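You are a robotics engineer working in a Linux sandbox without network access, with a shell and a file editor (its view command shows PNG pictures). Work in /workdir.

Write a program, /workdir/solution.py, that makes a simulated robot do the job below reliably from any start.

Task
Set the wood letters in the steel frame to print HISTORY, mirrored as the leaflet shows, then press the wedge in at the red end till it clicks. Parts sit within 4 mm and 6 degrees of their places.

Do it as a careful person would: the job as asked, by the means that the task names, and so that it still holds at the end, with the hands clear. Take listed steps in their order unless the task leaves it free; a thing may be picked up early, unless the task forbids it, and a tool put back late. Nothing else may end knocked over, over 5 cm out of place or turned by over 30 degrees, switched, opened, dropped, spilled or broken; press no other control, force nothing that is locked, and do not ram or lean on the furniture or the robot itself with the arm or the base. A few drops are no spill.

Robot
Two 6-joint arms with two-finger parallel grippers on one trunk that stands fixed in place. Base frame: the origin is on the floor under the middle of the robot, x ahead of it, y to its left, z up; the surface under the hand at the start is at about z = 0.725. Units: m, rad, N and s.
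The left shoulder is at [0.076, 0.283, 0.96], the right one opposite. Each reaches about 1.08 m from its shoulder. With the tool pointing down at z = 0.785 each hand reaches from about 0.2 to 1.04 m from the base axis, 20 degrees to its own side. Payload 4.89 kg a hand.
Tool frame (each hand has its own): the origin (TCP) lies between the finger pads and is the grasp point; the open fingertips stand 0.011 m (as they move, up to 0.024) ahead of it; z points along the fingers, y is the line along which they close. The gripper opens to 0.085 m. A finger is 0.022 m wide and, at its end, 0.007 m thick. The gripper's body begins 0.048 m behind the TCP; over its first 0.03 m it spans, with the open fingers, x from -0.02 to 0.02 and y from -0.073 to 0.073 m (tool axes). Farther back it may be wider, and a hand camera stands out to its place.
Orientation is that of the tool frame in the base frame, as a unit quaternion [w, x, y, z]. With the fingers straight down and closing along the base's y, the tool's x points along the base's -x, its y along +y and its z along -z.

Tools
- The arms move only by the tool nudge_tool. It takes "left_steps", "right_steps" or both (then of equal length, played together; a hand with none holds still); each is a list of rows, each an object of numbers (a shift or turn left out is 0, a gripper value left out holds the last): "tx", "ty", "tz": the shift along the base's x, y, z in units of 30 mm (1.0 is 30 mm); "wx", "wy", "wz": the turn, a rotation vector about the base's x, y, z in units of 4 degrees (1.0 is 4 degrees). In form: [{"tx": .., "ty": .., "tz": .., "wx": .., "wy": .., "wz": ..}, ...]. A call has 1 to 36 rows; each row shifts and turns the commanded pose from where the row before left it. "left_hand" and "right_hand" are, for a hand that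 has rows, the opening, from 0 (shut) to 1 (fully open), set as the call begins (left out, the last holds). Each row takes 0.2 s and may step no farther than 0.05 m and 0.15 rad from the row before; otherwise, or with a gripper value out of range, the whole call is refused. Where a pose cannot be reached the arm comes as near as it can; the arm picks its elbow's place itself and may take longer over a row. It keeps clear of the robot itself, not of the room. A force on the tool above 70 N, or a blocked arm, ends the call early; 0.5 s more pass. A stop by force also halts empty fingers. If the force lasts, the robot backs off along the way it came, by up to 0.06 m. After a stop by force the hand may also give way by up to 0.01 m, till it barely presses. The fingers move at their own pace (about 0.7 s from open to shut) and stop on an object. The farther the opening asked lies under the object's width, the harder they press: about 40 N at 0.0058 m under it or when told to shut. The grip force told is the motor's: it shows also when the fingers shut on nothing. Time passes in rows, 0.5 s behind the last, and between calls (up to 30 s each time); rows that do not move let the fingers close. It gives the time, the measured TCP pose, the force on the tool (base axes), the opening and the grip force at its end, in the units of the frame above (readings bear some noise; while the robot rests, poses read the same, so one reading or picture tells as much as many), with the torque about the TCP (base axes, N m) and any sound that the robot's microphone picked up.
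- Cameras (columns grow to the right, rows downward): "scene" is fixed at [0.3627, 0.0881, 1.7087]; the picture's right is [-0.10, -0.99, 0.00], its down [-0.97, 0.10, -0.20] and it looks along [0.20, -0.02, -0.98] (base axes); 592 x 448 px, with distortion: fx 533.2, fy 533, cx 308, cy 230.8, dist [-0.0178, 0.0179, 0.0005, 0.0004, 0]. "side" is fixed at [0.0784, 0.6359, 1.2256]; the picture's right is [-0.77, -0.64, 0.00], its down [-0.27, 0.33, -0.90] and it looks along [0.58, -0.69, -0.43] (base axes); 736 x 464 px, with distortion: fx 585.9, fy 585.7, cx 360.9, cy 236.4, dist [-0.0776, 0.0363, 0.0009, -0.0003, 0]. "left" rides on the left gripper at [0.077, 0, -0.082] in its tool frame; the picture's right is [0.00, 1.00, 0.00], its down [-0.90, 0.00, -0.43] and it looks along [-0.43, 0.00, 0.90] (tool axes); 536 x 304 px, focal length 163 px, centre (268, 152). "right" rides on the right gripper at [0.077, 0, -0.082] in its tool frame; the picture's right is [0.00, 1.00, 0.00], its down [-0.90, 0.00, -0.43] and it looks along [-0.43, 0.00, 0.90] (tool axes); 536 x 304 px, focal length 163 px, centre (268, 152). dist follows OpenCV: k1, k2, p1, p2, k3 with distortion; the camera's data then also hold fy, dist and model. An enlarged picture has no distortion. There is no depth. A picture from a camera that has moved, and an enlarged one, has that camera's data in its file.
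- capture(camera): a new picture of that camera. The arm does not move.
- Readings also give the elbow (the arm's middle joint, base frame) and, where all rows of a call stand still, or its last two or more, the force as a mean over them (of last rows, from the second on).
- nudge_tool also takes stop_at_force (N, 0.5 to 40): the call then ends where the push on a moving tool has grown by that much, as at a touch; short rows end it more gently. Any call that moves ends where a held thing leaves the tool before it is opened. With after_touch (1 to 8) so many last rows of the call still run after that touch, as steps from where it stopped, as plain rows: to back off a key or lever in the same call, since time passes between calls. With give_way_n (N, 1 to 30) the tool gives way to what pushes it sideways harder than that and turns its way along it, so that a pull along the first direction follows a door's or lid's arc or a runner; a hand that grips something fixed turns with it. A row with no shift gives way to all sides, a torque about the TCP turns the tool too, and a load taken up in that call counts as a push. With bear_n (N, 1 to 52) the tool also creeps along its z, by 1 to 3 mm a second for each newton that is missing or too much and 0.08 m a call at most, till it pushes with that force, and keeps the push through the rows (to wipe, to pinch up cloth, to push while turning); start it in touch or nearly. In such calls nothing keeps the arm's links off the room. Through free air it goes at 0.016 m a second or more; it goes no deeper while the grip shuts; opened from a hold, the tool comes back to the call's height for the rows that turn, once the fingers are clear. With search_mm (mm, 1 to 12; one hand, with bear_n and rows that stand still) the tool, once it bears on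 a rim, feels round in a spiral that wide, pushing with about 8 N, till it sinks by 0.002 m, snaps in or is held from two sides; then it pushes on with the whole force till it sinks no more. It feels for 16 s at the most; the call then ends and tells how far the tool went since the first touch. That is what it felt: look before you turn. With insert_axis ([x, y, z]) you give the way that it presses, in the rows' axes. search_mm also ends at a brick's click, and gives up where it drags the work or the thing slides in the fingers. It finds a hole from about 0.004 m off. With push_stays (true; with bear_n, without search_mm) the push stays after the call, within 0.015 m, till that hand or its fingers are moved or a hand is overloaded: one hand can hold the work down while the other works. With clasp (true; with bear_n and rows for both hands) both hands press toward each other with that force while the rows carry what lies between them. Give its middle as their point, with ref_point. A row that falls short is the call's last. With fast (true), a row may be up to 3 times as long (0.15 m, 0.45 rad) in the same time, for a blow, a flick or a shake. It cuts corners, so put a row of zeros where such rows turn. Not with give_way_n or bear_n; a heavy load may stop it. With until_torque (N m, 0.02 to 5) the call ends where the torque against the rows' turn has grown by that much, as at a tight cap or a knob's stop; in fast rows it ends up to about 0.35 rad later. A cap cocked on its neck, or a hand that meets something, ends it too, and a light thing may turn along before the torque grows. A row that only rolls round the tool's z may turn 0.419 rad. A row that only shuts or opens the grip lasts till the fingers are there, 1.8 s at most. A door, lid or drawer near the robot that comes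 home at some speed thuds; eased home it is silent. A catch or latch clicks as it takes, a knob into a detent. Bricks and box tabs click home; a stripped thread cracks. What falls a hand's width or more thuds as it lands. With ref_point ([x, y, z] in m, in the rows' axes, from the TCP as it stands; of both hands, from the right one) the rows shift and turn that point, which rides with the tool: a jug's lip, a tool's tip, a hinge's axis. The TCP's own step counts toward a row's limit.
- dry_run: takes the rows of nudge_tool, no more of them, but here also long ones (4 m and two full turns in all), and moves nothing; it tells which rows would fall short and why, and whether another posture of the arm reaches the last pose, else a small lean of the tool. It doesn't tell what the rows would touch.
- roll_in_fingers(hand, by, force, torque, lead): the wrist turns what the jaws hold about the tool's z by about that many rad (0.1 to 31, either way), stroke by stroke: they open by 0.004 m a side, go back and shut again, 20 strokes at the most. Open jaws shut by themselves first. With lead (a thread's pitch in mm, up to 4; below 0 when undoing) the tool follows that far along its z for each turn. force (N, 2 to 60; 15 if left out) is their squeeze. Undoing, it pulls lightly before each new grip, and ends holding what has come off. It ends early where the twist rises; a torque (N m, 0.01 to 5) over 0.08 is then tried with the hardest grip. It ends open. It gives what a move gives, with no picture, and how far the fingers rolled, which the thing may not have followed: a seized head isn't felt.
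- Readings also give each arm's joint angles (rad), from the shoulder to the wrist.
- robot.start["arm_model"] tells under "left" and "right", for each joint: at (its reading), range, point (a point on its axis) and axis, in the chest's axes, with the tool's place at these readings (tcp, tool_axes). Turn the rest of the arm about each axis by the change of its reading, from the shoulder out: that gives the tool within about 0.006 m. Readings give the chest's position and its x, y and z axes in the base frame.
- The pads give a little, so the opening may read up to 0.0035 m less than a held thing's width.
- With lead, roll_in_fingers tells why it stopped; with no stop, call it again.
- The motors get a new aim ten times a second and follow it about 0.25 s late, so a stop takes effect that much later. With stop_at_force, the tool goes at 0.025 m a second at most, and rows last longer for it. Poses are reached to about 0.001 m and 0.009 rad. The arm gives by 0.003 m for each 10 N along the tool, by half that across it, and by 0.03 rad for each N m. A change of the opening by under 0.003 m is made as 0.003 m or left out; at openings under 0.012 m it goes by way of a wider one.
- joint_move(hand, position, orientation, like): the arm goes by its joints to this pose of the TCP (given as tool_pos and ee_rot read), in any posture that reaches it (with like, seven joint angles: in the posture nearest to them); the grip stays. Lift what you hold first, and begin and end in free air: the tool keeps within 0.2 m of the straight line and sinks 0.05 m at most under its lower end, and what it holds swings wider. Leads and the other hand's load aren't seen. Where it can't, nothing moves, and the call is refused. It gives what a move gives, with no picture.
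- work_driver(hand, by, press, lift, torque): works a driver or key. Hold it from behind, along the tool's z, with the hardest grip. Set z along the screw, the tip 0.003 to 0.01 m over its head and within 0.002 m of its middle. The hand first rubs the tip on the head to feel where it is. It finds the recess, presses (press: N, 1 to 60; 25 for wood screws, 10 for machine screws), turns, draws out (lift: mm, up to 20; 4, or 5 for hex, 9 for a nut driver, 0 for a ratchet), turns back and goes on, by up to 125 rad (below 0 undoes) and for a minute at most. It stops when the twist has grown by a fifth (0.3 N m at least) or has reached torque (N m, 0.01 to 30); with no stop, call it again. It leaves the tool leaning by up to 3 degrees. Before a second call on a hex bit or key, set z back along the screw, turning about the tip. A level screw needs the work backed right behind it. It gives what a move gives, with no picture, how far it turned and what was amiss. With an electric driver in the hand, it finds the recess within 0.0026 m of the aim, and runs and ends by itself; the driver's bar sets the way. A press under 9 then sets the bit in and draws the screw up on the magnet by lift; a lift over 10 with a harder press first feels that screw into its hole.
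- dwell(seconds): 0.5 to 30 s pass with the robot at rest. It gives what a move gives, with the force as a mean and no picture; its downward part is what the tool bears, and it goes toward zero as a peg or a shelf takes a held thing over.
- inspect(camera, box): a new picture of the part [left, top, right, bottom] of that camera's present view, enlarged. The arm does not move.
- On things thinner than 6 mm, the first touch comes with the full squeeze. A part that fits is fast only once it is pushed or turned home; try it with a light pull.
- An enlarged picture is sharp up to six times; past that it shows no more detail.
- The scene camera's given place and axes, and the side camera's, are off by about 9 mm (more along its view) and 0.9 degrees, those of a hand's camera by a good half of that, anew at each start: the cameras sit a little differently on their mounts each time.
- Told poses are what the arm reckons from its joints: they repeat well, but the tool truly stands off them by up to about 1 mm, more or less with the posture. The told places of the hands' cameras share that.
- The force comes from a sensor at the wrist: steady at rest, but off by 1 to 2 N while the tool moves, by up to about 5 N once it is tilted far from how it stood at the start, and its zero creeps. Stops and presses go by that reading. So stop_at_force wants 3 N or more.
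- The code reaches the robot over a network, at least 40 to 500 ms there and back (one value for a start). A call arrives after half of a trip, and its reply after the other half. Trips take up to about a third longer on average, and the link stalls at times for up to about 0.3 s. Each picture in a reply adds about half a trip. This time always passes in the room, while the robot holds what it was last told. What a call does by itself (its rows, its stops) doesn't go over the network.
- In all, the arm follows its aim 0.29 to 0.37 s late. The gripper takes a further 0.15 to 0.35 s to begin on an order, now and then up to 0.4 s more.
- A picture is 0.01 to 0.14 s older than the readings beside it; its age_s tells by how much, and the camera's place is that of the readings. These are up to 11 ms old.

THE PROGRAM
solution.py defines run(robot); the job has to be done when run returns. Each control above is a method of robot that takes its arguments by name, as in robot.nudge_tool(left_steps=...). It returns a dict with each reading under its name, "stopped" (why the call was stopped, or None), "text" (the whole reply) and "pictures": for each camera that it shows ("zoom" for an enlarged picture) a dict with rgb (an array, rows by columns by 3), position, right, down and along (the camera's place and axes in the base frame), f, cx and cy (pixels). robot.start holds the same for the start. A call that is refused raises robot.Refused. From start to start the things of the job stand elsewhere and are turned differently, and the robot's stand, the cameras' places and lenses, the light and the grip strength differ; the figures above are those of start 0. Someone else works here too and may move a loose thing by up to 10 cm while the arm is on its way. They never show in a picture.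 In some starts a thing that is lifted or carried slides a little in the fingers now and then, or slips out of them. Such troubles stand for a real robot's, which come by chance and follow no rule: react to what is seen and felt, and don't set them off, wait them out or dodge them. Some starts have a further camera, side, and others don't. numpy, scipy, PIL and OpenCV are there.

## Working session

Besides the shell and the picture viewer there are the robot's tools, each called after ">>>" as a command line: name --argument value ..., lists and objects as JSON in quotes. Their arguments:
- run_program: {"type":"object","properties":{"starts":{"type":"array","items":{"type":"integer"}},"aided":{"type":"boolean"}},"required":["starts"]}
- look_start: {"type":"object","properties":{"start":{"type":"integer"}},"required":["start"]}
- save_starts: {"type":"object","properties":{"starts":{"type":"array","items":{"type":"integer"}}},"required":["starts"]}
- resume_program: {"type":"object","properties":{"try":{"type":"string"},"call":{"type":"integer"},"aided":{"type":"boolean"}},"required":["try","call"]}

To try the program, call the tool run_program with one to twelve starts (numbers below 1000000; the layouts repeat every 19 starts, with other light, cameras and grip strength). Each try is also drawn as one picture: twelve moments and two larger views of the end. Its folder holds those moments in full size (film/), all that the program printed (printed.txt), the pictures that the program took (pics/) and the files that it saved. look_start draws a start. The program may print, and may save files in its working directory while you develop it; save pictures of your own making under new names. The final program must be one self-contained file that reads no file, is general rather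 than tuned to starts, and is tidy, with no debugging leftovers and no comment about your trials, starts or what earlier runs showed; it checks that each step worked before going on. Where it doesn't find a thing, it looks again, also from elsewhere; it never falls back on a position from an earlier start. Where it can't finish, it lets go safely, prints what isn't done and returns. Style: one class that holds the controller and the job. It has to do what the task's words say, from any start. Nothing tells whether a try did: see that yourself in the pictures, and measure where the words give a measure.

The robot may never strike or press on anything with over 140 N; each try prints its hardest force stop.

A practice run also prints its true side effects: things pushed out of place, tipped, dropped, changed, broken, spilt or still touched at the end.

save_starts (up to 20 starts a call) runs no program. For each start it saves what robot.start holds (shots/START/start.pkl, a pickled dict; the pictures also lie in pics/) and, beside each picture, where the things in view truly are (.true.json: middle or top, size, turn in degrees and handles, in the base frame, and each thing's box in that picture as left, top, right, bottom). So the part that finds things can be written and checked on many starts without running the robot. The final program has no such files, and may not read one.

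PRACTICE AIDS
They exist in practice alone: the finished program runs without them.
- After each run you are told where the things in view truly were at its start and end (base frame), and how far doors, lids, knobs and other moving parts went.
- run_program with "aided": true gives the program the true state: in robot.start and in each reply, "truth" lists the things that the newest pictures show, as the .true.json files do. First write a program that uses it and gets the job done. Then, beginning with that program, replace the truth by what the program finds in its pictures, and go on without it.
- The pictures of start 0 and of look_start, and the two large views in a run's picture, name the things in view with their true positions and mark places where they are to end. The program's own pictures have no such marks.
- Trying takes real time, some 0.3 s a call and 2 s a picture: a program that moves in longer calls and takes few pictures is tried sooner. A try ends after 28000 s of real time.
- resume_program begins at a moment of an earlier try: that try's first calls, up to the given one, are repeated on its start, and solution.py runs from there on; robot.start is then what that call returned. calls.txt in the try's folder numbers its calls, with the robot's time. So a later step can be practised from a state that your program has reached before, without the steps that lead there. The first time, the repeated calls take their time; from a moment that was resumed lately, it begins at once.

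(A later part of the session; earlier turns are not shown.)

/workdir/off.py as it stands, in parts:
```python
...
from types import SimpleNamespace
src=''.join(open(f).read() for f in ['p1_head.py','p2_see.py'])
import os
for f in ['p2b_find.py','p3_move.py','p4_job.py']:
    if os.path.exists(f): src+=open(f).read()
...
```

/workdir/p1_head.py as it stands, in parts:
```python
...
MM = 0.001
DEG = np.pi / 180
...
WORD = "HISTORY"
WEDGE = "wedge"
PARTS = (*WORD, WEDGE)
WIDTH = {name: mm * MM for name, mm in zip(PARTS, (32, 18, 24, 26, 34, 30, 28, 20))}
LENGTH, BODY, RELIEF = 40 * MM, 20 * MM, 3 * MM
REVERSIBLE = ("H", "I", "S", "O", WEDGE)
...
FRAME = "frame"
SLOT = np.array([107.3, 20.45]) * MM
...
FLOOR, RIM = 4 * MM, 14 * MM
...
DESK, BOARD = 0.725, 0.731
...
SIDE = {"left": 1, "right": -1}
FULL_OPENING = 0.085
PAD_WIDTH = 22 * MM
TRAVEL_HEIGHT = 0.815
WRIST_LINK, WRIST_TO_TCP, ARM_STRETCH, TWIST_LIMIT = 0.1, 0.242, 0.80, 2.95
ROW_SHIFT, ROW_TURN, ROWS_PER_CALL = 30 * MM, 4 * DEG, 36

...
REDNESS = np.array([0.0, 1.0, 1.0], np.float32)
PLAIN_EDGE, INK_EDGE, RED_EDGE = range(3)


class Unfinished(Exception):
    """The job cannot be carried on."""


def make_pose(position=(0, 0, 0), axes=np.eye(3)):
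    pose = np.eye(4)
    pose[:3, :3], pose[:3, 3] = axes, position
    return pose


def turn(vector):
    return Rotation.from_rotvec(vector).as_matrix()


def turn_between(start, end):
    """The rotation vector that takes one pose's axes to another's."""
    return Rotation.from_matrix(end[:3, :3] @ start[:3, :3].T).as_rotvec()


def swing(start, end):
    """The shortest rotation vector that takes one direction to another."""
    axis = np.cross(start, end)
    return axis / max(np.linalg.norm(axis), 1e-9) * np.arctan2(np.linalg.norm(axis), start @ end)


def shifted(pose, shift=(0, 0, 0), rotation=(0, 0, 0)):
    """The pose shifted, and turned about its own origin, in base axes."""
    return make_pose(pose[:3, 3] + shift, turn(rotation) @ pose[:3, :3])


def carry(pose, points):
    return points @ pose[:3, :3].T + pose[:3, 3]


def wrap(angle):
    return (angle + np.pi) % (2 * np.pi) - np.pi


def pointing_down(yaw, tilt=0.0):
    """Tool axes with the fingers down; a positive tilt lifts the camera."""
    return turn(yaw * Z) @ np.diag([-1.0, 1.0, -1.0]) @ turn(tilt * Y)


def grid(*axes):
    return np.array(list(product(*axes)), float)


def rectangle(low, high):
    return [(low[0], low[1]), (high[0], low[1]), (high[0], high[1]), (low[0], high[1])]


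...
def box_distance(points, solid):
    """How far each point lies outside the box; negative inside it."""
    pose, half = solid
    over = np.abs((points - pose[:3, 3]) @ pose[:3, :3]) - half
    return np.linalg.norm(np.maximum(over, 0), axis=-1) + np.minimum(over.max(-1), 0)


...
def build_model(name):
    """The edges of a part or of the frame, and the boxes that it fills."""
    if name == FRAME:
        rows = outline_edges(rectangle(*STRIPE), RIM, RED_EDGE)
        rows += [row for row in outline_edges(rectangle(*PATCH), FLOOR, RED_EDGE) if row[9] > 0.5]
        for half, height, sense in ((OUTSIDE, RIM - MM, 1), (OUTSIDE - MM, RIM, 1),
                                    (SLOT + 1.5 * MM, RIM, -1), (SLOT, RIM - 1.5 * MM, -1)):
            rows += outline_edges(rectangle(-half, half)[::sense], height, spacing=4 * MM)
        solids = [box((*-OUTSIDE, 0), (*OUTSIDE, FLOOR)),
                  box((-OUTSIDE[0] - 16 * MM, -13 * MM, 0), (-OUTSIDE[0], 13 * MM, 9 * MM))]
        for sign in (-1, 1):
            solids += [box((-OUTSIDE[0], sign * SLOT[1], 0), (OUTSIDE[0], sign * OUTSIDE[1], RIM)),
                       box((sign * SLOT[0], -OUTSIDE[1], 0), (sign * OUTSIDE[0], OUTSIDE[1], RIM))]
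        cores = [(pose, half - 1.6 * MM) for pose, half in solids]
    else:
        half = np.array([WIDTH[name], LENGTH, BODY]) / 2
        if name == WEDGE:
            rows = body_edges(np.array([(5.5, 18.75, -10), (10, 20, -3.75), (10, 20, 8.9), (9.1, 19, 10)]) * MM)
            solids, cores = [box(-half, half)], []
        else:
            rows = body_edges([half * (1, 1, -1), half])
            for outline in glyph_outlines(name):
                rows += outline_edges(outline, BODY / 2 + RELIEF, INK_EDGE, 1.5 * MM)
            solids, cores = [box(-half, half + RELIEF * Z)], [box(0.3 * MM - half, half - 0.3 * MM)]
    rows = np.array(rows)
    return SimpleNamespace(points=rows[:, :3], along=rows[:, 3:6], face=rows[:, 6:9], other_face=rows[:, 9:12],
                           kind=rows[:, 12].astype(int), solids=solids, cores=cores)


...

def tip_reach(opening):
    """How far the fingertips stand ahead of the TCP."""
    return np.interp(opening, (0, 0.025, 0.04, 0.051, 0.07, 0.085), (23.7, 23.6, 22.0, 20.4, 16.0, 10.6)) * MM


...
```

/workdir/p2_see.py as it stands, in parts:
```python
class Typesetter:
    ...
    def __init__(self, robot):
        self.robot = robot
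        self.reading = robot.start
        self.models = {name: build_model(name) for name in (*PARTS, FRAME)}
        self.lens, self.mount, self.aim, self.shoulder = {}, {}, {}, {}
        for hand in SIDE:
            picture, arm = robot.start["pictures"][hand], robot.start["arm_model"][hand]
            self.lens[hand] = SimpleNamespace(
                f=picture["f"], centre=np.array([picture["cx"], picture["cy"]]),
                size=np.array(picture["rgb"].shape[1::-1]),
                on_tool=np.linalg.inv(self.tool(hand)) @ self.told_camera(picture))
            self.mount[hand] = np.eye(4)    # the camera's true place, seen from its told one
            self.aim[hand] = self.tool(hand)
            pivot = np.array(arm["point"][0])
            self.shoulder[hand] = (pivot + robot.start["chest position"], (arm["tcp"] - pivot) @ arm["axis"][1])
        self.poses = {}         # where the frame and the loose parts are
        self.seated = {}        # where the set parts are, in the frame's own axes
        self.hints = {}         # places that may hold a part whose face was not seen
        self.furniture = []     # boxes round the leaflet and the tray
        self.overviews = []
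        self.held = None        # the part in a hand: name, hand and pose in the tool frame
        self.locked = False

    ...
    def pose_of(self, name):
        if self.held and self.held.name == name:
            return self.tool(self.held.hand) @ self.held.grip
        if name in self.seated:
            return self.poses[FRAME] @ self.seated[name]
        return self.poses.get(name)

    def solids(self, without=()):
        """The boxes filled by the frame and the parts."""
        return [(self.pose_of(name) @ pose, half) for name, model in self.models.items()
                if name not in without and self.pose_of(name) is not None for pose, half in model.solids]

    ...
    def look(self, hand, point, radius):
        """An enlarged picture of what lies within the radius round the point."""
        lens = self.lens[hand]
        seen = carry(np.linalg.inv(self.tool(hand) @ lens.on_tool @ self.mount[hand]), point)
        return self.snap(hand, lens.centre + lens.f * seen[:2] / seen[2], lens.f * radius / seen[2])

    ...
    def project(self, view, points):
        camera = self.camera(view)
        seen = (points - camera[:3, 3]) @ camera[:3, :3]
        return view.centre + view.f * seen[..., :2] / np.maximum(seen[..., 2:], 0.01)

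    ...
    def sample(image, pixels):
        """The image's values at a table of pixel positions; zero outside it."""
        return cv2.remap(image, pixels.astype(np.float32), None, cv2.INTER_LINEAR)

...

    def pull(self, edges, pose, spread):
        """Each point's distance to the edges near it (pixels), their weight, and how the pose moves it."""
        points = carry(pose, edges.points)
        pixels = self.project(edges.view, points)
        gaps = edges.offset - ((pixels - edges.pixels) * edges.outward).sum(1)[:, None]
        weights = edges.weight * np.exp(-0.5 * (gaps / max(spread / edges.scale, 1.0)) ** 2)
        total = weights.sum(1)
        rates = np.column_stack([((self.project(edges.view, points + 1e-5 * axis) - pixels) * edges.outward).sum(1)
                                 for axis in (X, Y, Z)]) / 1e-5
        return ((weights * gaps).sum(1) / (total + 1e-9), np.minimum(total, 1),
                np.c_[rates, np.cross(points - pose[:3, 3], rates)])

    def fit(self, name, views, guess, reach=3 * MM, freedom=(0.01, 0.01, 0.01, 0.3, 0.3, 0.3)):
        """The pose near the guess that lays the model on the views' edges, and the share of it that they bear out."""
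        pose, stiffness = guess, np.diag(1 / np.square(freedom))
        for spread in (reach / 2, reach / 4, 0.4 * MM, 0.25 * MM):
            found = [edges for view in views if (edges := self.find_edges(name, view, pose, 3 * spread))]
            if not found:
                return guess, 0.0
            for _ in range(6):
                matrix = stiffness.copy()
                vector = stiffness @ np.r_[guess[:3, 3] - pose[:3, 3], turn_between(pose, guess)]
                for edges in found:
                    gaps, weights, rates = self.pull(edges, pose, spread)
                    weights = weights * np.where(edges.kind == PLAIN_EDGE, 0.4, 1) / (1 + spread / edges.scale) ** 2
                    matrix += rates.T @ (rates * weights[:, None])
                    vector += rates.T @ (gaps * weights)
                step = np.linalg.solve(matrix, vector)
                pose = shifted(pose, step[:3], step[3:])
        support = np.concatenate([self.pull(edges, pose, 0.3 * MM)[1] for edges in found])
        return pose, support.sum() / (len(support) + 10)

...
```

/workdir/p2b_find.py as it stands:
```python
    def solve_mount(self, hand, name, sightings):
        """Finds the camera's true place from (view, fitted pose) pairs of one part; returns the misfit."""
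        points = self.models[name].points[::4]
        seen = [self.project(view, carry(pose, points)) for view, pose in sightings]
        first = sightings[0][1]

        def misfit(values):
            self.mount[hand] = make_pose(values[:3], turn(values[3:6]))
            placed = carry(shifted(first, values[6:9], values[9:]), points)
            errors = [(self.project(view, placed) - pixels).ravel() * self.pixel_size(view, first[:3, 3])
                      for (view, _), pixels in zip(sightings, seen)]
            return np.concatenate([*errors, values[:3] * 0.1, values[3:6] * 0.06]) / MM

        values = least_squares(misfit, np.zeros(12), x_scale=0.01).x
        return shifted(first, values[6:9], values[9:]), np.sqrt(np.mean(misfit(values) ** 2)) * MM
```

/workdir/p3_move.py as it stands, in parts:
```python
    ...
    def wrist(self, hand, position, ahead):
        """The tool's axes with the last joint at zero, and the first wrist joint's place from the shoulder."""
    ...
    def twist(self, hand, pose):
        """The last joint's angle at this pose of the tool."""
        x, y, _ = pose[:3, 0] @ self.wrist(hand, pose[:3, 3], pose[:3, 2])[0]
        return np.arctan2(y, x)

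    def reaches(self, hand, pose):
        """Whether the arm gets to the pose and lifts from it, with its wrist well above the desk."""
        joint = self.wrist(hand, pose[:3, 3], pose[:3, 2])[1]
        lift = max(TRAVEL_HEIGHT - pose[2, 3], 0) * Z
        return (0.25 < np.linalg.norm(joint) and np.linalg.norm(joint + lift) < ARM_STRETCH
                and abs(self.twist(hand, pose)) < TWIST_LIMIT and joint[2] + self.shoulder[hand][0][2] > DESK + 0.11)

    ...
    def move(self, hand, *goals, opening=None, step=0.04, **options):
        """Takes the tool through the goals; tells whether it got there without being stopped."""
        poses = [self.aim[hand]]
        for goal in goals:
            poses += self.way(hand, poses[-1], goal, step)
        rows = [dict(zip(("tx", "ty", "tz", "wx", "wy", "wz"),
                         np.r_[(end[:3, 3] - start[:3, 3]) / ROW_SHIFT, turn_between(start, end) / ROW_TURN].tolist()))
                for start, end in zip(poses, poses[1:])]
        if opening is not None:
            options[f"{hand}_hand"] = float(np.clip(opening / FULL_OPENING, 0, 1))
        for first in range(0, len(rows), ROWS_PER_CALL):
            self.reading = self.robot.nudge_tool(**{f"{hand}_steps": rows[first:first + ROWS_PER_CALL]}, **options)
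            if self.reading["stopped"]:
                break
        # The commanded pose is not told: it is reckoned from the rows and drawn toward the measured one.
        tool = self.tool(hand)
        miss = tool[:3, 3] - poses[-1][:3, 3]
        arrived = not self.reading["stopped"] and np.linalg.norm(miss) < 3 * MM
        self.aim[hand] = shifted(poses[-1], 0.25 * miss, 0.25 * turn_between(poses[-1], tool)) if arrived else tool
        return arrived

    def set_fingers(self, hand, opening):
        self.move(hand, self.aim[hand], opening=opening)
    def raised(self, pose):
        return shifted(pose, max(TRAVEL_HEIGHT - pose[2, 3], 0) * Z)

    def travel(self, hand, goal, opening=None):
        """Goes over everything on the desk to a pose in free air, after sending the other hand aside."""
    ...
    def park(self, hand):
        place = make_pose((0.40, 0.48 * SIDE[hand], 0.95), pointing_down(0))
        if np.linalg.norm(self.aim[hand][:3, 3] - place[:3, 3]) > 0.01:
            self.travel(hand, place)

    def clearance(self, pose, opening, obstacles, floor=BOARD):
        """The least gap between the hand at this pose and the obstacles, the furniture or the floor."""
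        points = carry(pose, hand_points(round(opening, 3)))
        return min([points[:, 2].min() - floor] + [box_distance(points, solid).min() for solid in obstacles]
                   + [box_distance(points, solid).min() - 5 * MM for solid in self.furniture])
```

```bash
cd /workdir; python - <<'E'
s=open('p1_head.py').read()
s=s.replace('''class Unfinished(Exception):
    """The job cannot be carried on."""
''','''class Setback(Exception):
    """A step has failed in a way that a new look and a new attempt can mend."""


class Unfinished(Exception):
    """The job cannot be carried on."""
''')
s=s.replace('''def grid(*axes):
    return np.array(list(product(*axes)), float)
''','''def grid(*axes):
    return np.stack(np.meshgrid(*axes, indexing="ij"), -1).reshape(-1, len(axes)).astype(float)


def spread(limit, step):
    return np.arange(-int(limit / step), int(limit / step) + 1) * step
''')
s=s.replace('''def tip_reach(opening):''','''def size_of(name):
    return np.array([WIDTH[name], LENGTH, BODY])


def axis_up(pose):
    """The part's own axis that points most nearly up."""
    index = np.abs(pose[2, :3]).argmax()
    return np.eye(3)[index] * np.sign(pose[2, index])


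def resting(name, place, up, yaw, level=BOARD):
    """The pose of a part that rests on a level surface with this axis of its own up."""
    axes = turn(yaw * Z) @ turn(swing(up, Z) if up[2] > -1 else np.pi * Y)
    return make_pose((*place[:2], level + np.abs(up) @ size_of(name) / 2), axes)


def leaning(poses, angle):
    """Each pose as it is, and tipped by the angle over each of its four sides."""
    return [pose @ make_pose(axes=turn(angle * axis)) for pose in poses for axis in (0 * X, X, -X, Y, -Y, Z, -Z)
            if not axis @ axis_up(pose)]


def make_grasp(name, up, closing, tip, lean=0.0):
    """A hold on a part, in its own axes: the fingers come from `up`, lean about `closing` and end at `tip`."""
    ahead, width = turn(lean * closing) @ -up, np.abs(closing) @ size_of(name)
    axes = np.column_stack([np.cross(closing, ahead), closing, ahead])
    return SimpleNamespace(tool=make_pose(tip - ahead * tip_reach(width), axes), width=width)


def tip_reach(opening):''')
s=s.replace("half = np.array([WIDTH[name], LENGTH, BODY]) / 2","half = size_of(name) / 2")
s=s.replace('''ROW_SHIFT,''','''TIP_OVER_FOOT = 12 * MM         # keeps the fingers above the frame's rim
ENOUGH_ROOM, AMPLE_ROOM = 2.5 * MM, 5 * MM
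ROW_SHIFT,''')
s=s.replace('''PLAIN_EDGE, INK_EDGE, RED_EDGE = range(3)
''','''PLAIN_EDGE, INK_EDGE, RED_EDGE = range(3)

# The share of a model's edges that a picture has to bear out, and how far a fit may stray (m, rad).
GOOD_FIT = {**dict.fromkeys(WORD, 0.6), WEDGE: 0.48, FRAME: 0.45}
ANY_WAY = (0.01, 0.01, 0.01, 0.3, 0.3, 0.3)
LEVEL_ONLY = (0.001, 0.001, 0.00005, 0.0005, 0.0005, 0.02)
''')
open('p1_head.py','w').write(s)
s=open('p2_see.py').read()
s=s.replace("freedom=(0.01, 0.01, 0.01, 0.3, 0.3, 0.3)","freedom=ANY_WAY")
s=s.replace("def pull(self, edges, pose, spread)","def pull(self, edges, pose, blur)").replace("max(spread / edges.scale, 1.0)","max(blur / edges.scale, 1.0)")
s=s.replace("for spread in (reach","for blur in (reach").replace("3 * spread","3 * blur").replace("self.pull(edges, pose, spread)","self.pull(edges, pose, blur)").replace("(1 + spread / edges.scale)","(1 + blur / edges.scale)")
s=s.replace('''        self.hints = {}         # places that may hold a part whose face was not seen
''','''        self.sightings = {}     # the views that each loose part's pose rests on
        self.calibrated = set()
''')
open('p2_see.py','w').write(s)
E
grep -n spread p2_see.py
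cat > p2c_study.py <<'E'
    # ---------------------------------------------------------------- close looks

    def viewpoint(self, hand, point, twist=0.0, tilt=0.0, distance=0.08):
        axes = self.wrist(hand, point, -Z)[0] @ turn(twist * Z) @ turn(tilt * Y)
        return make_pose(point - distance * axes[:, 2], axes)

    def nearer_hand(self, point):
        return min(SIDE, key=lambda hand: np.linalg.norm(self.wrist(hand, point, -Z)[1]))

    def look_from(self, hand, point, radius, *stance):
        """Looks at the point from a viewpoint, drawn back toward the robot as far as reach and furniture ask."""
        place = self.raised(self.viewpoint(hand, point, *stance))
        homeward = np.array([0.45, 0.2 * SIDE[hand], place[2, 3]]) - place[:3, 3]
        for share in np.linspace(0, 1, 21):
            pose = shifted(place, share * homeward)
            if self.reaches(hand, pose) and self.clearance(pose, FULL_OPENING, []) > AMPLE_ROOM:
                break
        self.travel(hand, pose, opening=None if self.held and self.held.hand == hand else FULL_OPENING)
        return self.look(hand, point, radius)

    def search_near(self, name, views, guess, limit=12 * MM):
        guesses = leaning([shifted(guess, rotation=yaw * Z) for yaw in spread(5 * DEG, 5 * DEG)], 14 * DEG)
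        shifts = grid(spread(limit, 1.5 * MM), spread(limit, 1.5 * MM), spread(6 * MM, 6 * MM))
        return self.search(name, views, guesses, shifts, 2 * MM, tries=8)

    def search_widely(self, name, views, point):
        """Looks for a part round the point, lying on any of its faces and perhaps propped up on something."""
        shifts = grid(spread(36 * MM, 3 * MM), spread(36 * MM, 3 * MM), (-5 * MM, 2 * MM, 12 * MM, 25 * MM))
        shifts = shifts[self.vacant(np.array([*point[:2], BOARD + BODY / 2]) + shifts, name)]
        flat = [resting(name, point, up, yaw) for up in (Z, X, -X, Y, -Y, -Z)
                for yaw in np.arange(0, 2 * np.pi, 12 * DEG)]
        best = (None, 0.0)
        for guesses in (flat, leaning(flat, 18 * DEG), leaning(flat, 36 * DEG)):
            if len(shifts) and best[1] < GOOD_FIT[name]:
                best = max(best, self.search(name, views, guesses, shifts, 3 * MM, tries=24), key=lambda fit: fit[1])
        return best

    def vacant(self, points, name):
        """Which points could be the middle of this part, given everything else."""
        gaps = [box_distance(points, solid) for solid in self.solids((name,)) + self.furniture]
        return np.min([np.ones(len(points)), *gaps], axis=0) > 5 * MM

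    def is_red(self, view, pose):
        points = carry(pose, grid(*[spread(4 * MM, 4 * MM)] * 3))
        return np.median(self.sample(view.colour, self.project(view, points)[None]) @ REDNESS) > np.median(
            view.colour @ REDNESS) + 0.4

    def accept(self, name, views, pose, score):
        """Takes a fit for the place of a loose part if the pictures bear it out."""
        if (score < GOOD_FIT[name] or not self.vacant(pose[None, :3, 3], name)[0] or pose[2, 3] < DESK + 6 * MM
                or name == WEDGE and not self.is_red(views[-1], pose)):
            return False
        self.poses[name], self.sightings[name] = pose, views
        return True

    def study(self, name, guess):
        """Measures a part that may lie about there; tells whether it was found."""
        self.poses.pop(name, None)
        point = guess[:3, 3]
        hand, views = self.nearer_hand(point), []
        if name != WEDGE and axis_up(guess)[2] > 0:
            views = [self.look_from(hand, point, 36 * MM)]
            if self.accept(name, views, *self.search_near(name, views, guess)):
                return True
        views = [self.look_from(hand, point, 50 * MM, twist) for twist in spread(120 * DEG, 120 * DEG)]
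        pose, score = self.search_widely(name, views, point)
        return self.accept(name, views, pose, score)

    def study_frame(self, guess):
        """Measures the frame from two sides; tells whether it was found."""
        point = guess[:3, 3]
        hand = self.nearer_hand(point)
        across = wrap(2 * self.twist(hand, make_pose(point, guess[:3, :3] @ pointing_down(90 * DEG)))) / 2
        views = [self.look_from(hand, point, 0.09, twist) for twist in (across, across - np.copysign(140 * DEG, across))]
        guesses = [shifted(guess, rotation=yaw * Z) @ make_pose(axes=turn(pitch * Y))
                   for yaw in spread(6 * DEG, 1.5 * DEG) for pitch in spread(2 * DEG, 2 * DEG)]
        shifts = grid(spread(16 * MM, 2 * MM), spread(16 * MM, 2 * MM), (-4 * MM, 0))
        pose, score = self.search(FRAME, views, guesses, shifts, 2.5 * MM, tries=6)
        if score >= GOOD_FIT[FRAME]:
            self.poses[FRAME] = pose
        return score >= GOOD_FIT[FRAME]

    def calibrate(self, hand, name, guess):
        """Finds how the camera truly sits on the hand, from views all round one letter."""
        sightings, pose = [], guess
        for stance in np.array([(0, 0), (0, 22), (-85, 0), (0, -18), (85, 0)]) * DEG:
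            view = self.look_from(hand, pose[:3, 3], 36 * MM, *stance)
            pose, score = self.search_near(name, [view], pose, 18 * MM)
            if score < GOOD_FIT[name]:
                return
            sightings.append((view, pose))
        views = [view for view, _ in sightings]
        pose, misfit = self.solve_mount(hand, name, sightings)
        if misfit < 0.3 * MM and self.accept(name, views[-2:], *self.fit(name, views, pose)):
            self.calibrated.add(hand)
        else:
            self.mount[hand] = np.eye(4)

E
cat > p4_job.py <<'E'
    # ---------------------------------------------------------------- choosing grasps

    def room_for(self, name, tool, width):
        """The most room that the open fingers can have round a part, and the opening that gives it."""
        obstacles = self.solids((name,))
        shut = self.clearance(tool, width, obstacles)
        return max((min(self.clearance(tool, width + 2 * margin, obstacles), shut, margin), width + 2 * margin)
                   for margin in (7 * MM, 5 * MM, 3 * MM))

    def weigh(self, name, hand, grasp, turn_over=np.eye(4)):
        """A plan to pick the part up in this way; None if the hand does not reach."""
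        tool = self.poses[name] @ turn_over @ grasp.tool
        if not self.reaches(hand, tool):
            return None
        room, opening = self.room_for(name, tool, grasp.width)
        effort = np.linalg.norm(self.wrist(hand, tool[:3, 3], tool[:3, 2])[1]) + 0.03 * abs(self.twist(hand, tool))
        return SimpleNamespace(hand=hand, tool=turn_over @ grasp.tool, width=grasp.width, opening=opening, room=room,
                               merit=min(room, AMPLE_ROOM) - 2 * MM * effort, goal=turn_over)

    def seat(self, name, gap=0.0):
        """Where the part belongs, in the frame's axes, with a gap left to the part before it."""
        before = PARTS[PARTS.index(name) - 1]
        edge = self.seated[before][0, 3] - WIDTH[before] / 2 if before in self.seated else SLOT[0]
        gap = min(gap, (edge + SLOT[0] - WIDTH[name]) / 2)
        return make_pose((edge - gap - WIDTH[name] / 2, 0, FLOOR + BODY / 2))

    def plan_setting(self, name):
        """The best way to take an upright part by its ends and bring it to its seat."""
        if axis_up(self.poses[name])[2] < 1:
            return None
        # The pads keep toward the red end, so that they do not rub on the neighbour.
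        tip = np.array([min((WIDTH[name] - PAD_WIDTH) / 2 - 2 * MM, 0), 0, TIP_OVER_FOOT - BODY / 2])
        plans = []
        for hand, closing, yaw in product(SIDE, (Y, -Y), (0, np.pi) if name in REVERSIBLE else (0,)):
            grasp = make_grasp(name, Z, closing, tip)
            tool = self.poses[FRAME] @ self.seat(name) @ grasp.tool
            if (self.reaches(hand, tool) and abs(self.twist(hand, tool)) < TWIST_LIMIT - 0.15
                    and self.clearance(tool, LENGTH + 6 * MM, []) > AMPLE_ROOM):
                plans.append(self.weigh(name, hand, grasp, make_pose(axes=turn(yaw * Z))))
        return max((plan for plan in plans if plan and plan.room >= ENOUGH_ROOM), key=lambda plan: plan.merit,
                   default=None)

    def plan_laying(self, name, grasps, new_up):
        """The best way to take a part by one of the grasps and lay it on a free spot with this axis up."""
        plans = [plan for hand, grasp in product(SIDE, grasps)
                 if (plan := self.weigh(name, hand, grasp)) and plan.room >= ENOUGH_ROOM]
        spots, obstacles = self.free_spots(name), self.solids((name,))
        for plan in sorted(plans, key=lambda plan: -plan.merit):
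            poses = [resting(name, spot, new_up, yaw) for spot in spots[:12] for yaw in np.arange(12) * 30 * DEG]
            for pose in sorted(poses, key=lambda pose: abs(self.twist(plan.hand, pose @ plan.tool))):
                tool = pose @ plan.tool
                if (self.reaches(plan.hand, tool) and self.clearance(tool, plan.width, [], BOARD) > 2 * MM
                        and self.clearance(tool, plan.width + 12 * MM, obstacles, 0) > 10 * MM):
                    plan.goal = pose
                    return plan
        return None

    def plan_turning(self, name):
        """A quarter turn that brings the part's face up, or nearer to that."""
        up = axis_up(self.poses[name])
        if up[2] > 0:
            return None
        new_up = X if up[2] else Z
        axis, half = np.cross(up, new_up), size_of(name) / 2
        grasps = [make_grasp(name, up, sign * axis, up * (np.abs(up) @ half - depth)
                             + new_up * (np.abs(new_up) @ half - new_depth), sign * lean * DEG)
                  for sign, lean, depth, new_depth in product((1, -1), (22, 30), (9 * MM, 6 * MM), (7 * MM, 5 * MM))]
        return self.plan_laying(name, grasps, new_up)

    def plan_shifting(self, name):
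        """A move to a free spot, with the part the same way up."""
        up, half = axis_up(self.poses[name]), size_of(name) / 2
        grasps = [make_grasp(name, up, closing, up * (np.abs(up) @ half - 8 * MM) + np.cross(up, closing) * aside, lean)
                  for closing in (X, -X, Y, -Y, Z, -Z) if not closing @ up
                  for aside, lean in ((0, 0), (8 * MM, 0), (-8 * MM, 0), (0, 20 * DEG), (0, -20 * DEG))]
        return self.plan_laying(name, grasps, up)

    # ---------------------------------------------------------------- handling the parts

    def hovering(self, tool):
        """The pose from which the tool comes straight in along its fingers."""
        return shifted(tool, -tool[:3, 2] * np.clip((TRAVEL_HEIGHT - tool[2, 3]) / -tool[2, 2], 0.03, 0.07))

    def pick(self, name, plan):
        hand, known = plan.hand, self.poses[name]
        self.travel(hand, self.hovering(known @ plan.tool), opening=plan.opening)
        view = self.look(hand, known[:3, 3], 32 * MM)
        pose, score = self.fit(name, [view], known)
        drift = np.linalg.norm(pose[:2, 3] - known[:2, 3])
        if score < GOOD_FIT[name] - 0.08 or drift > 3 * MM:
            self.study(name, known)
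            raise Setback(f"{name} is no longer where it was seen")
        self.poses[name] = self.fit(name, [*self.sightings[name], view], known)[0]

        tool = self.poses[name] @ plan.tool
        if self.move(hand, self.hovering(tool), tool, step=5 * MM, stop_at_force=8):
            self.set_fingers(hand, 0)
            if abs(self.opening(hand) - plan.width + 1.5 * MM) < 4 * MM:
                self.held = SimpleNamespace(name=name, hand=hand, width=plan.width,
                                            grip=np.linalg.inv(plan.tool) @ plan.goal)
                del self.poses[name]
                self.move(hand, self.raised(tool), step=15 * MM)
                return
        self.move(hand, self.aim[hand], self.aim[hand], self.hovering(tool), opening=plan.opening, step=15 * MM)
        self.study(name, known)
        raise Setback(f"the fingers did not get hold of {name}")

    def measure_grip(self, view):
        """Finds how the part lies between the pads."""
        held, tool = self.held, self.tool(self.held.hand)
        expected = tool @ held.grip
        guesses = [shifted(expected, rotation=angle * tool[:3, 1]) for angle in spread(30 * DEG, 6 * DEG)]
        shifts = grid(spread(9 * MM, 1.5 * MM), [0], spread(9 * MM, 1.5 * MM)) @ tool[:3, :3].T
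        pose, score = self.search(held.name, [view], guesses, shifts, 2 * MM)
        if score >= GOOD_FIT[held.name] - 0.08:
            held.grip = np.linalg.inv(tool) @ pose
        return score >= GOOD_FIT[held.name] - 0.08

    def release(self, extra):
        """Opens the fingers a little and draws them off; returns the pose in which the part was left."""
        held, pose = self.held, self.pose_of(self.held.name)
        self.held = None
        self.set_fingers(held.hand, held.width + extra)
        self.move(held.hand, self.hovering(self.aim[held.hand]), step=15 * MM)
        return pose

    def lay_down(self, goal):
        name, hand = self.held.name, self.held.hand
        tool = goal @ np.linalg.inv(self.held.grip)
        self.travel(hand, shifted(tool, 15 * MM * Z))
        self.move(hand, shifted(tool, -12 * MM * Z), step=2 * MM, stop_at_force=4)
        self.study(name, self.release(12 * MM))

    def insert(self):
        """Lowers the held part into the slot, a little way off its neighbour, and slides it up to it."""
        name, hand = self.held.name, self.held.hand
        before = PARTS[PARTS.index(name) - 1]
        for gap in np.array([2, 3, 4, 5]) * MM:
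            # The camera has to see the held part, the rails and the neighbour all at once.
            frame, seat = self.poses[FRAME], self.seat(name)
            tool = self.raised(frame @ seat @ np.linalg.inv(self.held.grip))
            neighbour = carry(frame, seat[:3, 3] + (WIDTH[name] / 2 + 12 * MM) * X)
            sideways = tool[:3, 0] * (1, 1, 0)
            self.travel(hand, shifted(tool, sideways * ((neighbour - tool[:3, 3]) @ sideways - 30 * MM)))
            view = self.look(hand, neighbour - 15 * MM * sideways, 65 * MM)
            if not self.measure_grip(view):
                break
            if not self.follow_frame(view) or before in self.seated and not self.check_seat(before, view):
                self.find_frame_again()
                continue

            frame, inverse_grip = self.poses[FRAME], np.linalg.inv(self.held.grip)
            entry, home = (frame @ self.seat(name, clear) @ inverse_grip for clear in (gap, -0.6 * MM))
            normal = frame[:3, 2]
            self.move(hand, shifted(entry, 32 * MM * normal), step=20 * MM)
            self.move(hand, shifted(entry, 1.2 * MM * normal), step=4 * MM, stop_at_force=12)
            height = (self.tool(hand)[:3, 3] - entry[:3, 3]) @ normal
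            if height < (7 * MM if name == WEDGE else 4 * MM):
                if name != WEDGE:
                    self.move(hand, shifted(home, max(height, MM) * normal), step=2 * MM, stop_at_force=8)
                return self.release(7 * MM)
        raise Setback(f"{name} did not go into the slot")

    def follow_frame(self, view):
        pose, score = self.fit(FRAME, [view], self.poses[FRAME], freedom=LEVEL_ONLY)
        if score >= GOOD_FIT[FRAME]:
            self.poses[FRAME] = pose
        return score >= GOOD_FIT[FRAME]

    def check_seat(self, name, view):
        """Whether the view shows the part standing in the slot, the right way round and up to its neighbour."""
        frame, seat = self.poses[FRAME], self.seat(name)
        shifts = grid(spread(6 * MM, 1.5 * MM), [0], (0, 3 * MM)) @ frame[:3, :3].T
        pose, score = self.search(name, [view], [frame @ seat], shifts, 2 * MM)
        found = np.linalg.inv(frame) @ pose
        slack = np.array([3.5, 2, 6 if name == WEDGE else 2.5]) * MM
        good = (score >= GOOD_FIT[name] - 0.08 and np.all(np.abs(found[:3, 3] - seat[:3, 3]) < slack)
                and np.linalg.norm(turn_between(seat, found)) < (10 if name == WEDGE else 5) * DEG)
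        if good:
            self.seated[name] = make_pose((found[0, 3], *seat[1:3, 3]))
        return good

    def set_part(self, name, plan):
        self.pick(name, plan)
        left_at = self.insert()
        view = self.look(plan.hand, left_at[:3, 3], 55 * MM)
        if not (self.follow_frame(view) and self.check_seat(name, view)):
            self.study(name, left_at)
            raise Setback(f"{name} does not sit in its place")

E
python - <<'E'
s=open('/workdir/p3_move.py').read()
s=s.replace("floor=BOARD):","floor=BOARD - 2 * MM):")
s=s.replace('''        return arrived

    def set_fingers''','''        if self.held and self.held.hand == hand and self.opening(hand) < self.held.width - 6 * MM:
            name, self.fallen, self.held = self.held.name, self.pose_of(self.held.name), None
            raise Setback(f"{name} slipped out of the fingers")
        return arrived

    def set_fingers''')
open('/workdir/p3_move.py','w').write(s)
E
cat > dev.py <<'E'

import pickle, traceback, time
def desc(p):
    return f"{np.round(p[:3,3]*1000,1)} yaw {np.degrees(np.arctan2(p[1,0],p[0,0])):.1f} up {np.round(p[2,:3],3)}"
def tname(n): return {'wedge':'red locking wedge','frame':'steel type frame'}.get(n,'wood letter '+n.lower())
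class Tap:
    def __init__(s,r): s.r=r; s.start=r.start; s.Refused=r.Refused; s.n=0; s.truth={t['name']:t for t in r.start.get('truth',[])}
    def __getattr__(s,k):
        def f(**a):
            o=getattr(s.r,k)(**a); s.n+=1
            for t in o.get('truth',[]): s.truth[t['name']]=t
            if k=='nudge_tool':
                h='left' if 'left_steps' in a else 'right'
                opt={k:round(v,3) if isinstance(v,float) else v for k,v in a.items() if 'steps' not in k}
                print(f"  #{s.n} t={o['time']:.0f} {h[0]} x{len(a[h+'_steps'])} {opt} -> {np.round(np.array(o[h+'_tool_pos'])*1000,1).tolist()} F{o[h+'_ft_force']} w{o[h+'_width']*1000:.1f} {(o['stopped'] or '')[:90]}")
                extra=[l for l in o['text'].split('\n') if not l.startswith(('left_','right_','time','chest','truth'))]
                if any(extra): print('     TEXT',' | '.join(extra)[:400])
            return o
        return f
class Dev(Typesetter):
    def __init__(s,r):
        super().__init__(Tap(r)); s.log=[]; s.pics=[]
    def develop(s,hand,picture):
        v=super().develop(hand,picture); v.id=len(s.pics); v.rgb=picture['rgb']
        s.pics.append(dict(picture,hand=hand,tool=(s.tool(hand)[:3,3],s.tool(hand)[:3,:3]),width=s.opening(hand),mount=s.mount[hand].copy(),call=s.robot.n,
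            poses=dict(s.poses),seated=dict(s.seated),held=s.held and dict(vars(s.held))))
        return v
    depth=0
    def note(s,what,name,views,r):
        print(f"    {what} {name} v{[v.id for v in views]} {r[1]:.2f} {desc(r[0])}"); s.log.append((name,[v.id for v in views],r[0],r[1],{h:m.copy() for h,m in s.mount.items()}))
    def fit(s,name,views,*a,**k):
        r=super().fit(name,views,*a,**k)
        if not s.depth: s.note('fit',name,views,r)
        return r
    def search(s,name,views,*a,**k):
        s.depth+=1; t=time.time(); r=super().search(name,views,*a,**k); s.depth-=1
        s.note(f'search({time.time()-t:.1f}s)',name,views,r); return r
    def solve_mount(s,hand,*a):
        r=super().solve_mount(hand,*a); m=s.mount[hand]
        print('    mount',hand,np.round(m[:3,3]*1000,1),np.round(turn_between(np.eye(4),m)/DEG,2),'misfit',round(r[1]*1000,3)); return r
    def measure_grip(s,view):
        g=s.held.grip; r=super().measure_grip(view)
        print('    grip change',np.round((s.held.grip[:3,3]-g[:3,3])*1000,1),np.round(turn_between(g,s.held.grip)/DEG,1)); return r
    def check_seat(s,name,*a):
        seat=s.seat(name); r=super().check_seat(name,*a); f=np.linalg.inv(s.poses[FRAME])@s.log[-1][2]
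        print('    seat',name,r,np.round((f[:3,3]-seat[:3,3])*1000,1),np.round(turn_between(seat,f)/DEG,1)); return r
    def pick(s,name,plan):
        print(f"PICK {name} {plan.hand} room {plan.room*1000:.1f} opening {plan.opening*1000:.0f}"); return super().pick(name,plan)
    def dump(s):
        for p in s.pics: p['rgb']=np.asarray(p['rgb'],np.uint8)
        pickle.dump((s.pics,s.log,s.furniture),open('dev.pkl','wb'))
E
cat > dev1.py <<'E'
def run(robot):
    s=Dev(robot); T=s.robot.truth
    try:
        def g(n):
            t=T[tname(n)]; p=make_pose(t['centre'],turn(t['yaw']*DEG*Z))
            return p@make_pose((.0074,0,-.007)) if n==FRAME else p
        s.calibrate('left','H',g('H')); s.calibrate('right','S',g('S')); print(s.calibrated)
        s.study_frame(g(FRAME))
        for n in 'IYTOR': s.study(n,g(n))
        s.study(WEDGE,g(WEDGE))
        for n in PARTS:
            for k in range(3):
                try:
                    s.set_part(n,s.plan_setting(n)); break
                except Setback as e: print('SETBACK',e)
        h='right'; s.set_fingers(h,0)
        top=s.pose_of(WEDGE)@make_grasp(WEDGE,Z,X,Z*BODY/2).tool
        if abs(s.twist(h,top))>2: top=top@make_pose(axes=turn(np.pi*Z))
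        s.travel(h,shifted(top,.012*Z))
        s.move(h,shifted(top,-.004*Z),step=.002,stop_at_force=4)
        for f in (10,20,30,40,50):
            s.move(h,*[s.aim[h]]*6,bear_n=f)
        s.move(h,s.raised(s.aim[h]),step=.01)
        s.set_fingers(h,.085)
        v=s.look(h,s.pose_of(WEDGE)[:3,3],.05); s.follow_frame(v); s.check_seat(WEDGE,v)
        s.park(h)
    except Exception: traceback.print_exc(file=__import__('sys').stdout)
    s.dump()
E
cat > build.sh <<'E'
#!/bin/bash
# build.sh [extra files]: concatenates the parts into solution.py
cd /workdir; cat p1_head.py p2_see.py p2b_find.py p2c_study.py p3_move.py p4_job.py $(ls p5_run.py 2>/dev/null) "$@" > solution.py; python -m pyflakes solution.py 2>/dev/null; python -c "import solution"
E
chmod +x build.sh; sed -i "s/\['p2b_find.py','p3_move.py','p4_job.py'\]/['p2b_find.py','p2c_study.py','p3_move.py','p4_job.py','p5_run.py']/" off.py; ./build.sh dev.py dev1.py
```

```text
(no output)
```

>>> run_program --starts '[0]' --aided true

```text
start 0: the program ran to its end; ended at 124 s after 53 calls; force stops 0; side effects: none; picture: runs/007_start0/film.png
truly, at the start (base frame, m): steel type frame middle [0.602, 0.05, 0.738], turned -90.0 degrees; wood letter h middle [0.522, 0.195, 0.742], turned -160.0 degrees; wood letter i middle [0.568, -0.13, 0.743], turned -90.0 degrees; wood letter s middle [0.65, -0.2, 0.743], turned -95.0 degrees; wood letter t middle [0.72, 0.172, 0.737], turned 13.0 degrees; wood letter o middle [0.702, 0.34, 0.74], turned 90.0 degrees; wood letter r middle [0.568, 0.297, 0.743], turned 90.0 degrees; wood letter y middle [0.652, -0.132, 0.743], turned 180.0 degrees; red locking wedge middle [0.545, -0.178, 0.741], turned -36.0 degrees; blue folder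 middle [0.915, -0.389, 0.986], turned -89.0 degrees; stack of papers middle [0.915, -0.386, 0.973], turned -90.0 degrees; black folder middle [0.917, -0.384, 0.96], turned -90.0 degrees; stack of papers middle [0.915, -0.386, 0.947], turned -91.0 degrees; black folder middle [0.915, -0.385, 0.933], turned -91.0 degrees; in tray middle [0.62, -0.412, 0.747], turned -90.0 degrees; stack of papers middle [0.913, -0.387, 0.885], turned -90.0 degrees
truly, at the end (base frame, m): steel type frame middle [0.602, 0.05, 0.738], turned -90.0 degrees; wood letter h middle [0.6, -0.103, 0.743], turned 89.0 degrees; wood letter i middle [0.568, -0.13, 0.743], turned -90.0 degrees; wood letter s middle [0.65, -0.2, 0.743], turned -95.0 degrees; wood letter t middle [0.72, 0.172, 0.737], turned 13.0 degrees; wood letter o middle [0.702, 0.34, 0.74], turned 90.0 degrees; wood letter r middle [0.568, 0.297, 0.743], turned 90.0 degrees; wood letter y middle [0.652, -0.132, 0.743], turned 180.0 degrees; red locking wedge middle [0.545, -0.178, 0.741], turned -36.0 degrees; wood type board middle [0.61, 0.05, 0.728], turned -90.0 degrees; wood type leaflet middle [0.866, 0.0, 0.858], turned -92.0 degrees; in tray middle [0.62, -0.412, 0.747], turned -90.0 degrees; stack of papers middle [0.915, -0.385, 0.811], turned -91.0 degrees; stack of papers middle [0.917, -0.385, 0.821], turned -89.0 degrees; red folder middle [0.914, -0.39, 0.801], turned -90.0 degrees; orange folder middle [0.916, -0.386, 0.866], turned -89.0 degrees
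truly, parts that move: disc player play key slides from 0 (shut) to 2 (open) mm: -0 at the start, -0 to -0 on the way, -0 at the end; disc player lid turns from 0 (shut) to 75 (open) degrees: -0 at the start, -0 to -0 on the way, -0 at the end
 a turn about the tool's z of: [2.967, -2.967]
    search(0.1s) R v[16] 0.83 [568.4 297.1 741.2] yaw 89.2 up [-0.003 -0.009  1.   ]
  #40 t=84 l x8 {} -> [401.0, 479.7, 949.7] F[0.3, -0.7, 0.2] w85.2 
     TEXT left joints allow a turn about the tool's z of: [2.443, -3.491]
  #41 t=90 r x19 {'right_hand': 1.0} -> [546.6, -177.6, 820.5] F[0.4, 0.3, 0.8] w85.2 
     TEXT right joints allow a turn about the tool's z of: [5.061, -0.873]
  #43 t=95 r x16 {'right_hand': 1.0} -> [546.2, -177.5, 820.9] F[0.4, 0.2, -0.6] w85.2 
     TEXT right joints allow a turn about the tool's z of: [2.967, -2.967]
  #45 t=99 r x16 {'right_hand': 1.0} -> [546.4, -177.5, 820.5] F[0.9, 0.3, -0.4] w85.2 
     TEXT right joints allow a turn about the tool's z of: [0.873, -5.061]
    search(5.2s) wedge v[17, 18, 19] 0.61 [ 544.8 -178.3  741. ] yaw -35.3 up [-0.008 -0.003  1.   ]
PICK H left room 7.0 opening 54
  #47 t=109 r x16 {} -> [401.0, -479.3, 949.8] F[0.4, 0.8, 0.4] w85.2 
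     TEXT right joints allow a turn about the tool's z of: [3.491, -2.443]
  #48 t=112 l x10 {'left_hand': 0.635} -> [499.4, 194.9, 815.2] F[-0.3, 0.0, 1.1] w54.4 
     TEXT left joints allow a turn about the tool's z of: [3.491, -2.443]
    fit H v[20] 0.82 [522.2 194.8 740.7] yaw -160.8 up [-0.279  0.092  0.956]
    fit H v[3, 4, 20] 0.79 [522.5 195.2 740.4] yaw -160.7 up [-0.282  0.091  0.955]
  #50 t=116 l x12 {'stop_at_force': 8} -> [516.6, 195.2, 763.4] F[0.0, -0.3, 0.6] w54.4 
     TEXT left joints allow a turn about the tool's z of: [3.491, -2.443]
  #51 t=118 l x1 {'left_hand': 0.0} -> [516.4, 195.1, 763.5] F[0.2, -0.2, 0.8] w40.0 
     TEXT left joints allow a turn about the tool's z of: [3.491, -2.443]
  #52 t=120 l x4 {} -> [516.1, 195.1, 814.6] F[-0.3, -0.1, 0.4] w40.0 
     TEXT left joints allow a turn about the tool's z of: [3.491, -2.443]
  #53 t=124 l x16 {} -> [600.9, -106.8, 814.3] F[0.6, -0.1, 0.2] w28.8 stopped in row 16 (left hand): the held thing left the tool; the commanded pose is now the
     TEXT left joints allow a turn about the tool's z of: [1.92, -4.014] | stopped in row 16 (left hand): the held thing left the tool; the commanded pose is now the measured one
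SETBACK H slipped out of the fingers
Traceback (most recent call last):
  File "solution.py", line 997, in run
    s.set_part(n,s.plan_setting(n)); break
                 ~~~~~~~~~~~~~~^^^
  File "solution.py", line 771, in plan_setting
    if axis_up(self.poses[name])[2] < 1:
               ~~~~~~~~~~^^^^^^
KeyError: 'H'
```

```bash
cd /workdir; sed -i "s/if not l.startswith(('left_','right_','time','chest','truth'))/if not l.startswith(('left_','right_','time','chest','truth','stopped')) and 'joints allow' not in l/" dev.py; wc -l p*.py solution.py; grep -v TEXT runs/007_start0/printed.txt | cut -c1-150 | head -60; ls runs/007_start0 runs/007_start0/film; tail -5 runs/007_start0/calls.txt | cut -c1-300
```

```text
   301 p1_head.py
   230 p2_see.py
    16 p2b_find.py
    98 p2c_study.py
    97 p3_move.py
   190 p4_job.py
  1011 solution.py
  1943 total
  #1 t=3 r x10 {} -> [400.2, -478.9, 950.2] F[1.1, 0.7, 0.4] w85.2 
  #2 t=5 l x8 {'left_hand': 1.0} -> [521.6, 195.0, 821.8] F[-0.4, 0.0, 0.5] w85.2 
    search(0.2s) H v[0] 0.86 [530.5 189.5 744.2] yaw -160.5 up [-0.269  0.099  0.958]
  #4 t=8 l x4 {'left_hand': 1.0} -> [559.9, 183.7, 818.6] F[-0.4, 0.3, -0.8] w85.2 
    search(0.2s) H v[1] 0.85 [531.1 189.3 740.7] yaw -160.4 up [-0.274  0.095  0.957]
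  #6 t=12 l x12 {'left_hand': 1.0} -> [531.6, 189.0, 820.8] F[0.5, -0.2, 0.3] w85.2 
    search(0.2s) H v[2] 0.85 [528.3 202.  744.5] yaw -160.4 up [-0.269  0.105  0.957]
  #8 t=16 l x12 {'left_hand': 1.0} -> [504.0, 205.5, 820.8] F[0.1, -1.5, 0.3] w85.2 
    search(0.2s) H v[3] 0.82 [528.8 190.3 747. ] yaw -160.4 up [-0.273  0.088  0.958]
  #10 t=20 l x12 {'left_hand': 1.0} -> [529.0, 190.3, 827.2] F[-0.3, -0.2, -0.1] w85.2 
    search(0.2s) H v[4] 0.81 [517.7 187.  744.5] yaw -160.4 up [-0.286  0.087  0.954]
    mount left [  4.1 -11.   -0.1] [-0.46 -0.08  0.37] misfit 0.145
    fit H v[0, 1, 2, 3, 4] 0.82 [522.5 195.1 740.4] yaw -160.8 up [-0.281  0.091  0.955]
  #12 t=25 l x15 {} -> [400.3, 480.2, 950.2] F[0.0, -0.2, 0.6] w85.2 
  #13 t=28 r x11 {'right_hand': 1.0} -> [649.6, -198.9, 823.1] F[0.7, 1.0, 0.0] w85.2 
    search(0.2s) S v[5] 0.82 [ 648.5 -209.5  739.1] yaw -94.9 up [ 0.011 -0.003  1.   ]
  #15 t=30 r x4 {'right_hand': 1.0} -> [678.2, -205.4, 815.6] F[0.0, 0.7, 0.0] w85.2 
    search(0.2s) S v[6] 0.83 [ 648.1 -209.3  740. ] yaw -94.6 up [0.003 0.007 1.   ]
  #17 t=34 r x12 {'right_hand': 1.0} -> [647.7, -208.8, 819.7] F[1.6, 0.5, 0.8] w85.2 
    search(0.2s) S v[7] 0.82 [ 659.  -202.1  739. ] yaw -94.9 up [-0.009  0.008  1.   ]
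  #19 t=38 r x12 {'right_hand': 1.0} -> [634.7, -205.1, 815.5] F[0.7, 0.9, -0.3] w85.2 
    search(0.2s) S v[8] 0.79 [ 649.1 -209.1  738.3] yaw -95.0 up [ 0.008 -0.003  1.   ]
  #21 t=42 r x12 {'right_hand': 1.0} -> [649.3, -208.7, 818.8] F[0.8, 0.3, -0.7] w85.2 
    search(0.2s) S v[9] 0.84 [ 640.6 -199.8  739.4] yaw -94.8 up [-0.001 -0.004  1.   ]
    mount right [ 6.4  2.5 -0.4] [-0.08  0.83 -0.69] misfit 0.122
    fit S v[5, 6, 7, 8, 9] 0.83 [ 649.6 -200.2  740.8] yaw -93.9 up [-0.    -0.001  1.   ]
{'left', 'right'}
  #23 t=47 r x13 {} -> [399.2, -480.0, 950.6] F[0.8, 0.5, -0.1] w85.2 
  #24 t=50 l x14 {'left_hand': 1.0} -> [601.3, 42.3, 814.5] F[-0.2, 0.0, 0.2] w85.2 
  #26 t=55 l x18 {'left_hand': 1.0} -> [601.5, 42.5, 814.8] F[0.2, 0.1, -0.2] w85.2 
    search(0.4s) frame v[10, 11] 0.66 [602.3  42.5 731.3] yaw -90.6 up [-0.002  0.003  1.   ]
  #28 t=62 l x22 {} -> [399.9, 479.1, 949.4] F[0.5, -0.3, 0.6] w85.2 
  #29 t=65 r x12 {'right_hand': 1.0} -> [567.4, -130.1, 822.7] F[1.1, 0.4, 0.4] w85.2 
    search(0.1s) I v[12] 0.80 [ 567.9 -130.5  740.6] yaw -89.3 up [0.01  0.007 1.   ]
  #31 t=68 r x4 {'right_hand': 1.0} -> [652.3, -132.2, 823.4] F[0.3, -0.1, 0.0] w85.2 
    search(0.1s) Y v[13] 0.82 [ 651.5 -132.3  741.3] yaw -179.6 up [-0.007  0.019  1.   ]
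  #33 t=72 r x13 {} -> [399.8, -479.9, 950.7] F[0.3, 1.6, -0.5] w85.2 
  #34 t=76 l x13 {'left_hand': 1.0} -> [720.4, 171.8, 816.5] F[-0.5, 0.0, 0.0] w85.2 
    search(0.1s) T v[14] 0.83 [720.6 172.2 734.9] yaw 12.9 up [0.004 0.006 1.   ]
  #36 t=79 l x6 {'left_hand': 1.0} -> [702.1, 340.1, 819.5] F[0.2, -0.7, 0.0] w85.2 
    search(0.1s) O v[15] 0.83 [702.5 339.9 739.1] yaw 89.5 up [-0.255 -0.002  0.967]
  #38 t=81 l x5 {'left_hand': 1.0} -> [568.0, 296.4, 822.4] F[0.1, -0.3, 0.2] w85.2 
    search(0.1s) R v[16] 0.83 [568.4 297.1 741.2] yaw 89.2 up [-0.003 -0.009  1.   ]
  #40 t=84 l x8 {} -> [401.0, 479.7, 949.7] F[0.3, -0.7, 0.2] w85.2 
  #41 t=90 r x19 {'right_hand': 1.0} -> [546.6, -177.6, 820.5] F[0.4, 0.3, 0.8] w85.2 
  #43 t=95 r x16 {'right_hand': 1.0} -> [546.2, -177.5, 820.9] F[0.4, 0.2, -0.6] w85.2 
  #45 t=99 r x16 {'right_hand': 1.0} -> [546.4, -177.5, 820.5] F[0.9, 0.3, -0.4] w85.2 
    search(5.2s) wedge v[17, 18, 19] 0.61 [ 544.8 -178.3  741. ] yaw -35.3 up [-0.008 -0.003  1.   ]
PICK H left room 7.0 opening 54
  #47 t=109 r x16 {} -> [401.0, -479.3, 949.8] F[0.4, 0.8, 0.4] w85.2 
  #48 t=112 l x10 {'left_hand': 0.635} -> [499.4, 194.9, 815.2] F[-0.3, 0.0, 1.1] w54.4 
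    fit H v[20] 0.82 [522.2 194.8 740.7] yaw -160.8 up [-0.279  0.092  0.956]
    fit H v[3, 4, 20] 0.79 [522.5 195.2 740.4] yaw -160.7 up [-0.282  0.091  0.955]
  #50 t=116 l x12 {'stop_at_force': 8} -> [516.6, 195.2, 763.4] F[0.0, -0.3, 0.6] w54.4 
  #51 t=118 l x1 {'left_hand': 0.0} -> [516.4, 195.1, 763.5] F[0.2, -0.2, 0.8] w40.0 
  #52 t=120 l x4 {} -> [516.1, 195.1, 814.6] F[-0.3, -0.1, 0.4] w40.0 
  #53 t=124 l x16 {} -> [600.9, -106.8, 814.3] F[0.6, -0.1, 0.2] w28.8 stopped in row 16 (left hand): the held thing left the tool; the commanded pose
SETBACK H slipped out of the fingers
Traceback (most recent call last):
  File "solution.py", line 997, in run
runs/007_start0:
calls.txt
dev.pkl
film
film.png
pics
printed.txt
solution.py

runs/007_start0/film:
00_0s.png
01_12s.png
02_20s.png
03_34s.png
04_50s.png
05_55s.png
06_68s.png
07_76s.png
08_90s.png
09_109s.png
10_116s.png
11_124s.png
49 112.5 s inspect
50 116.0 s nudge_tool
51 118.4 s nudge_tool
52 120.1 s nudge_tool
53 124.2 s nudge_tool
```

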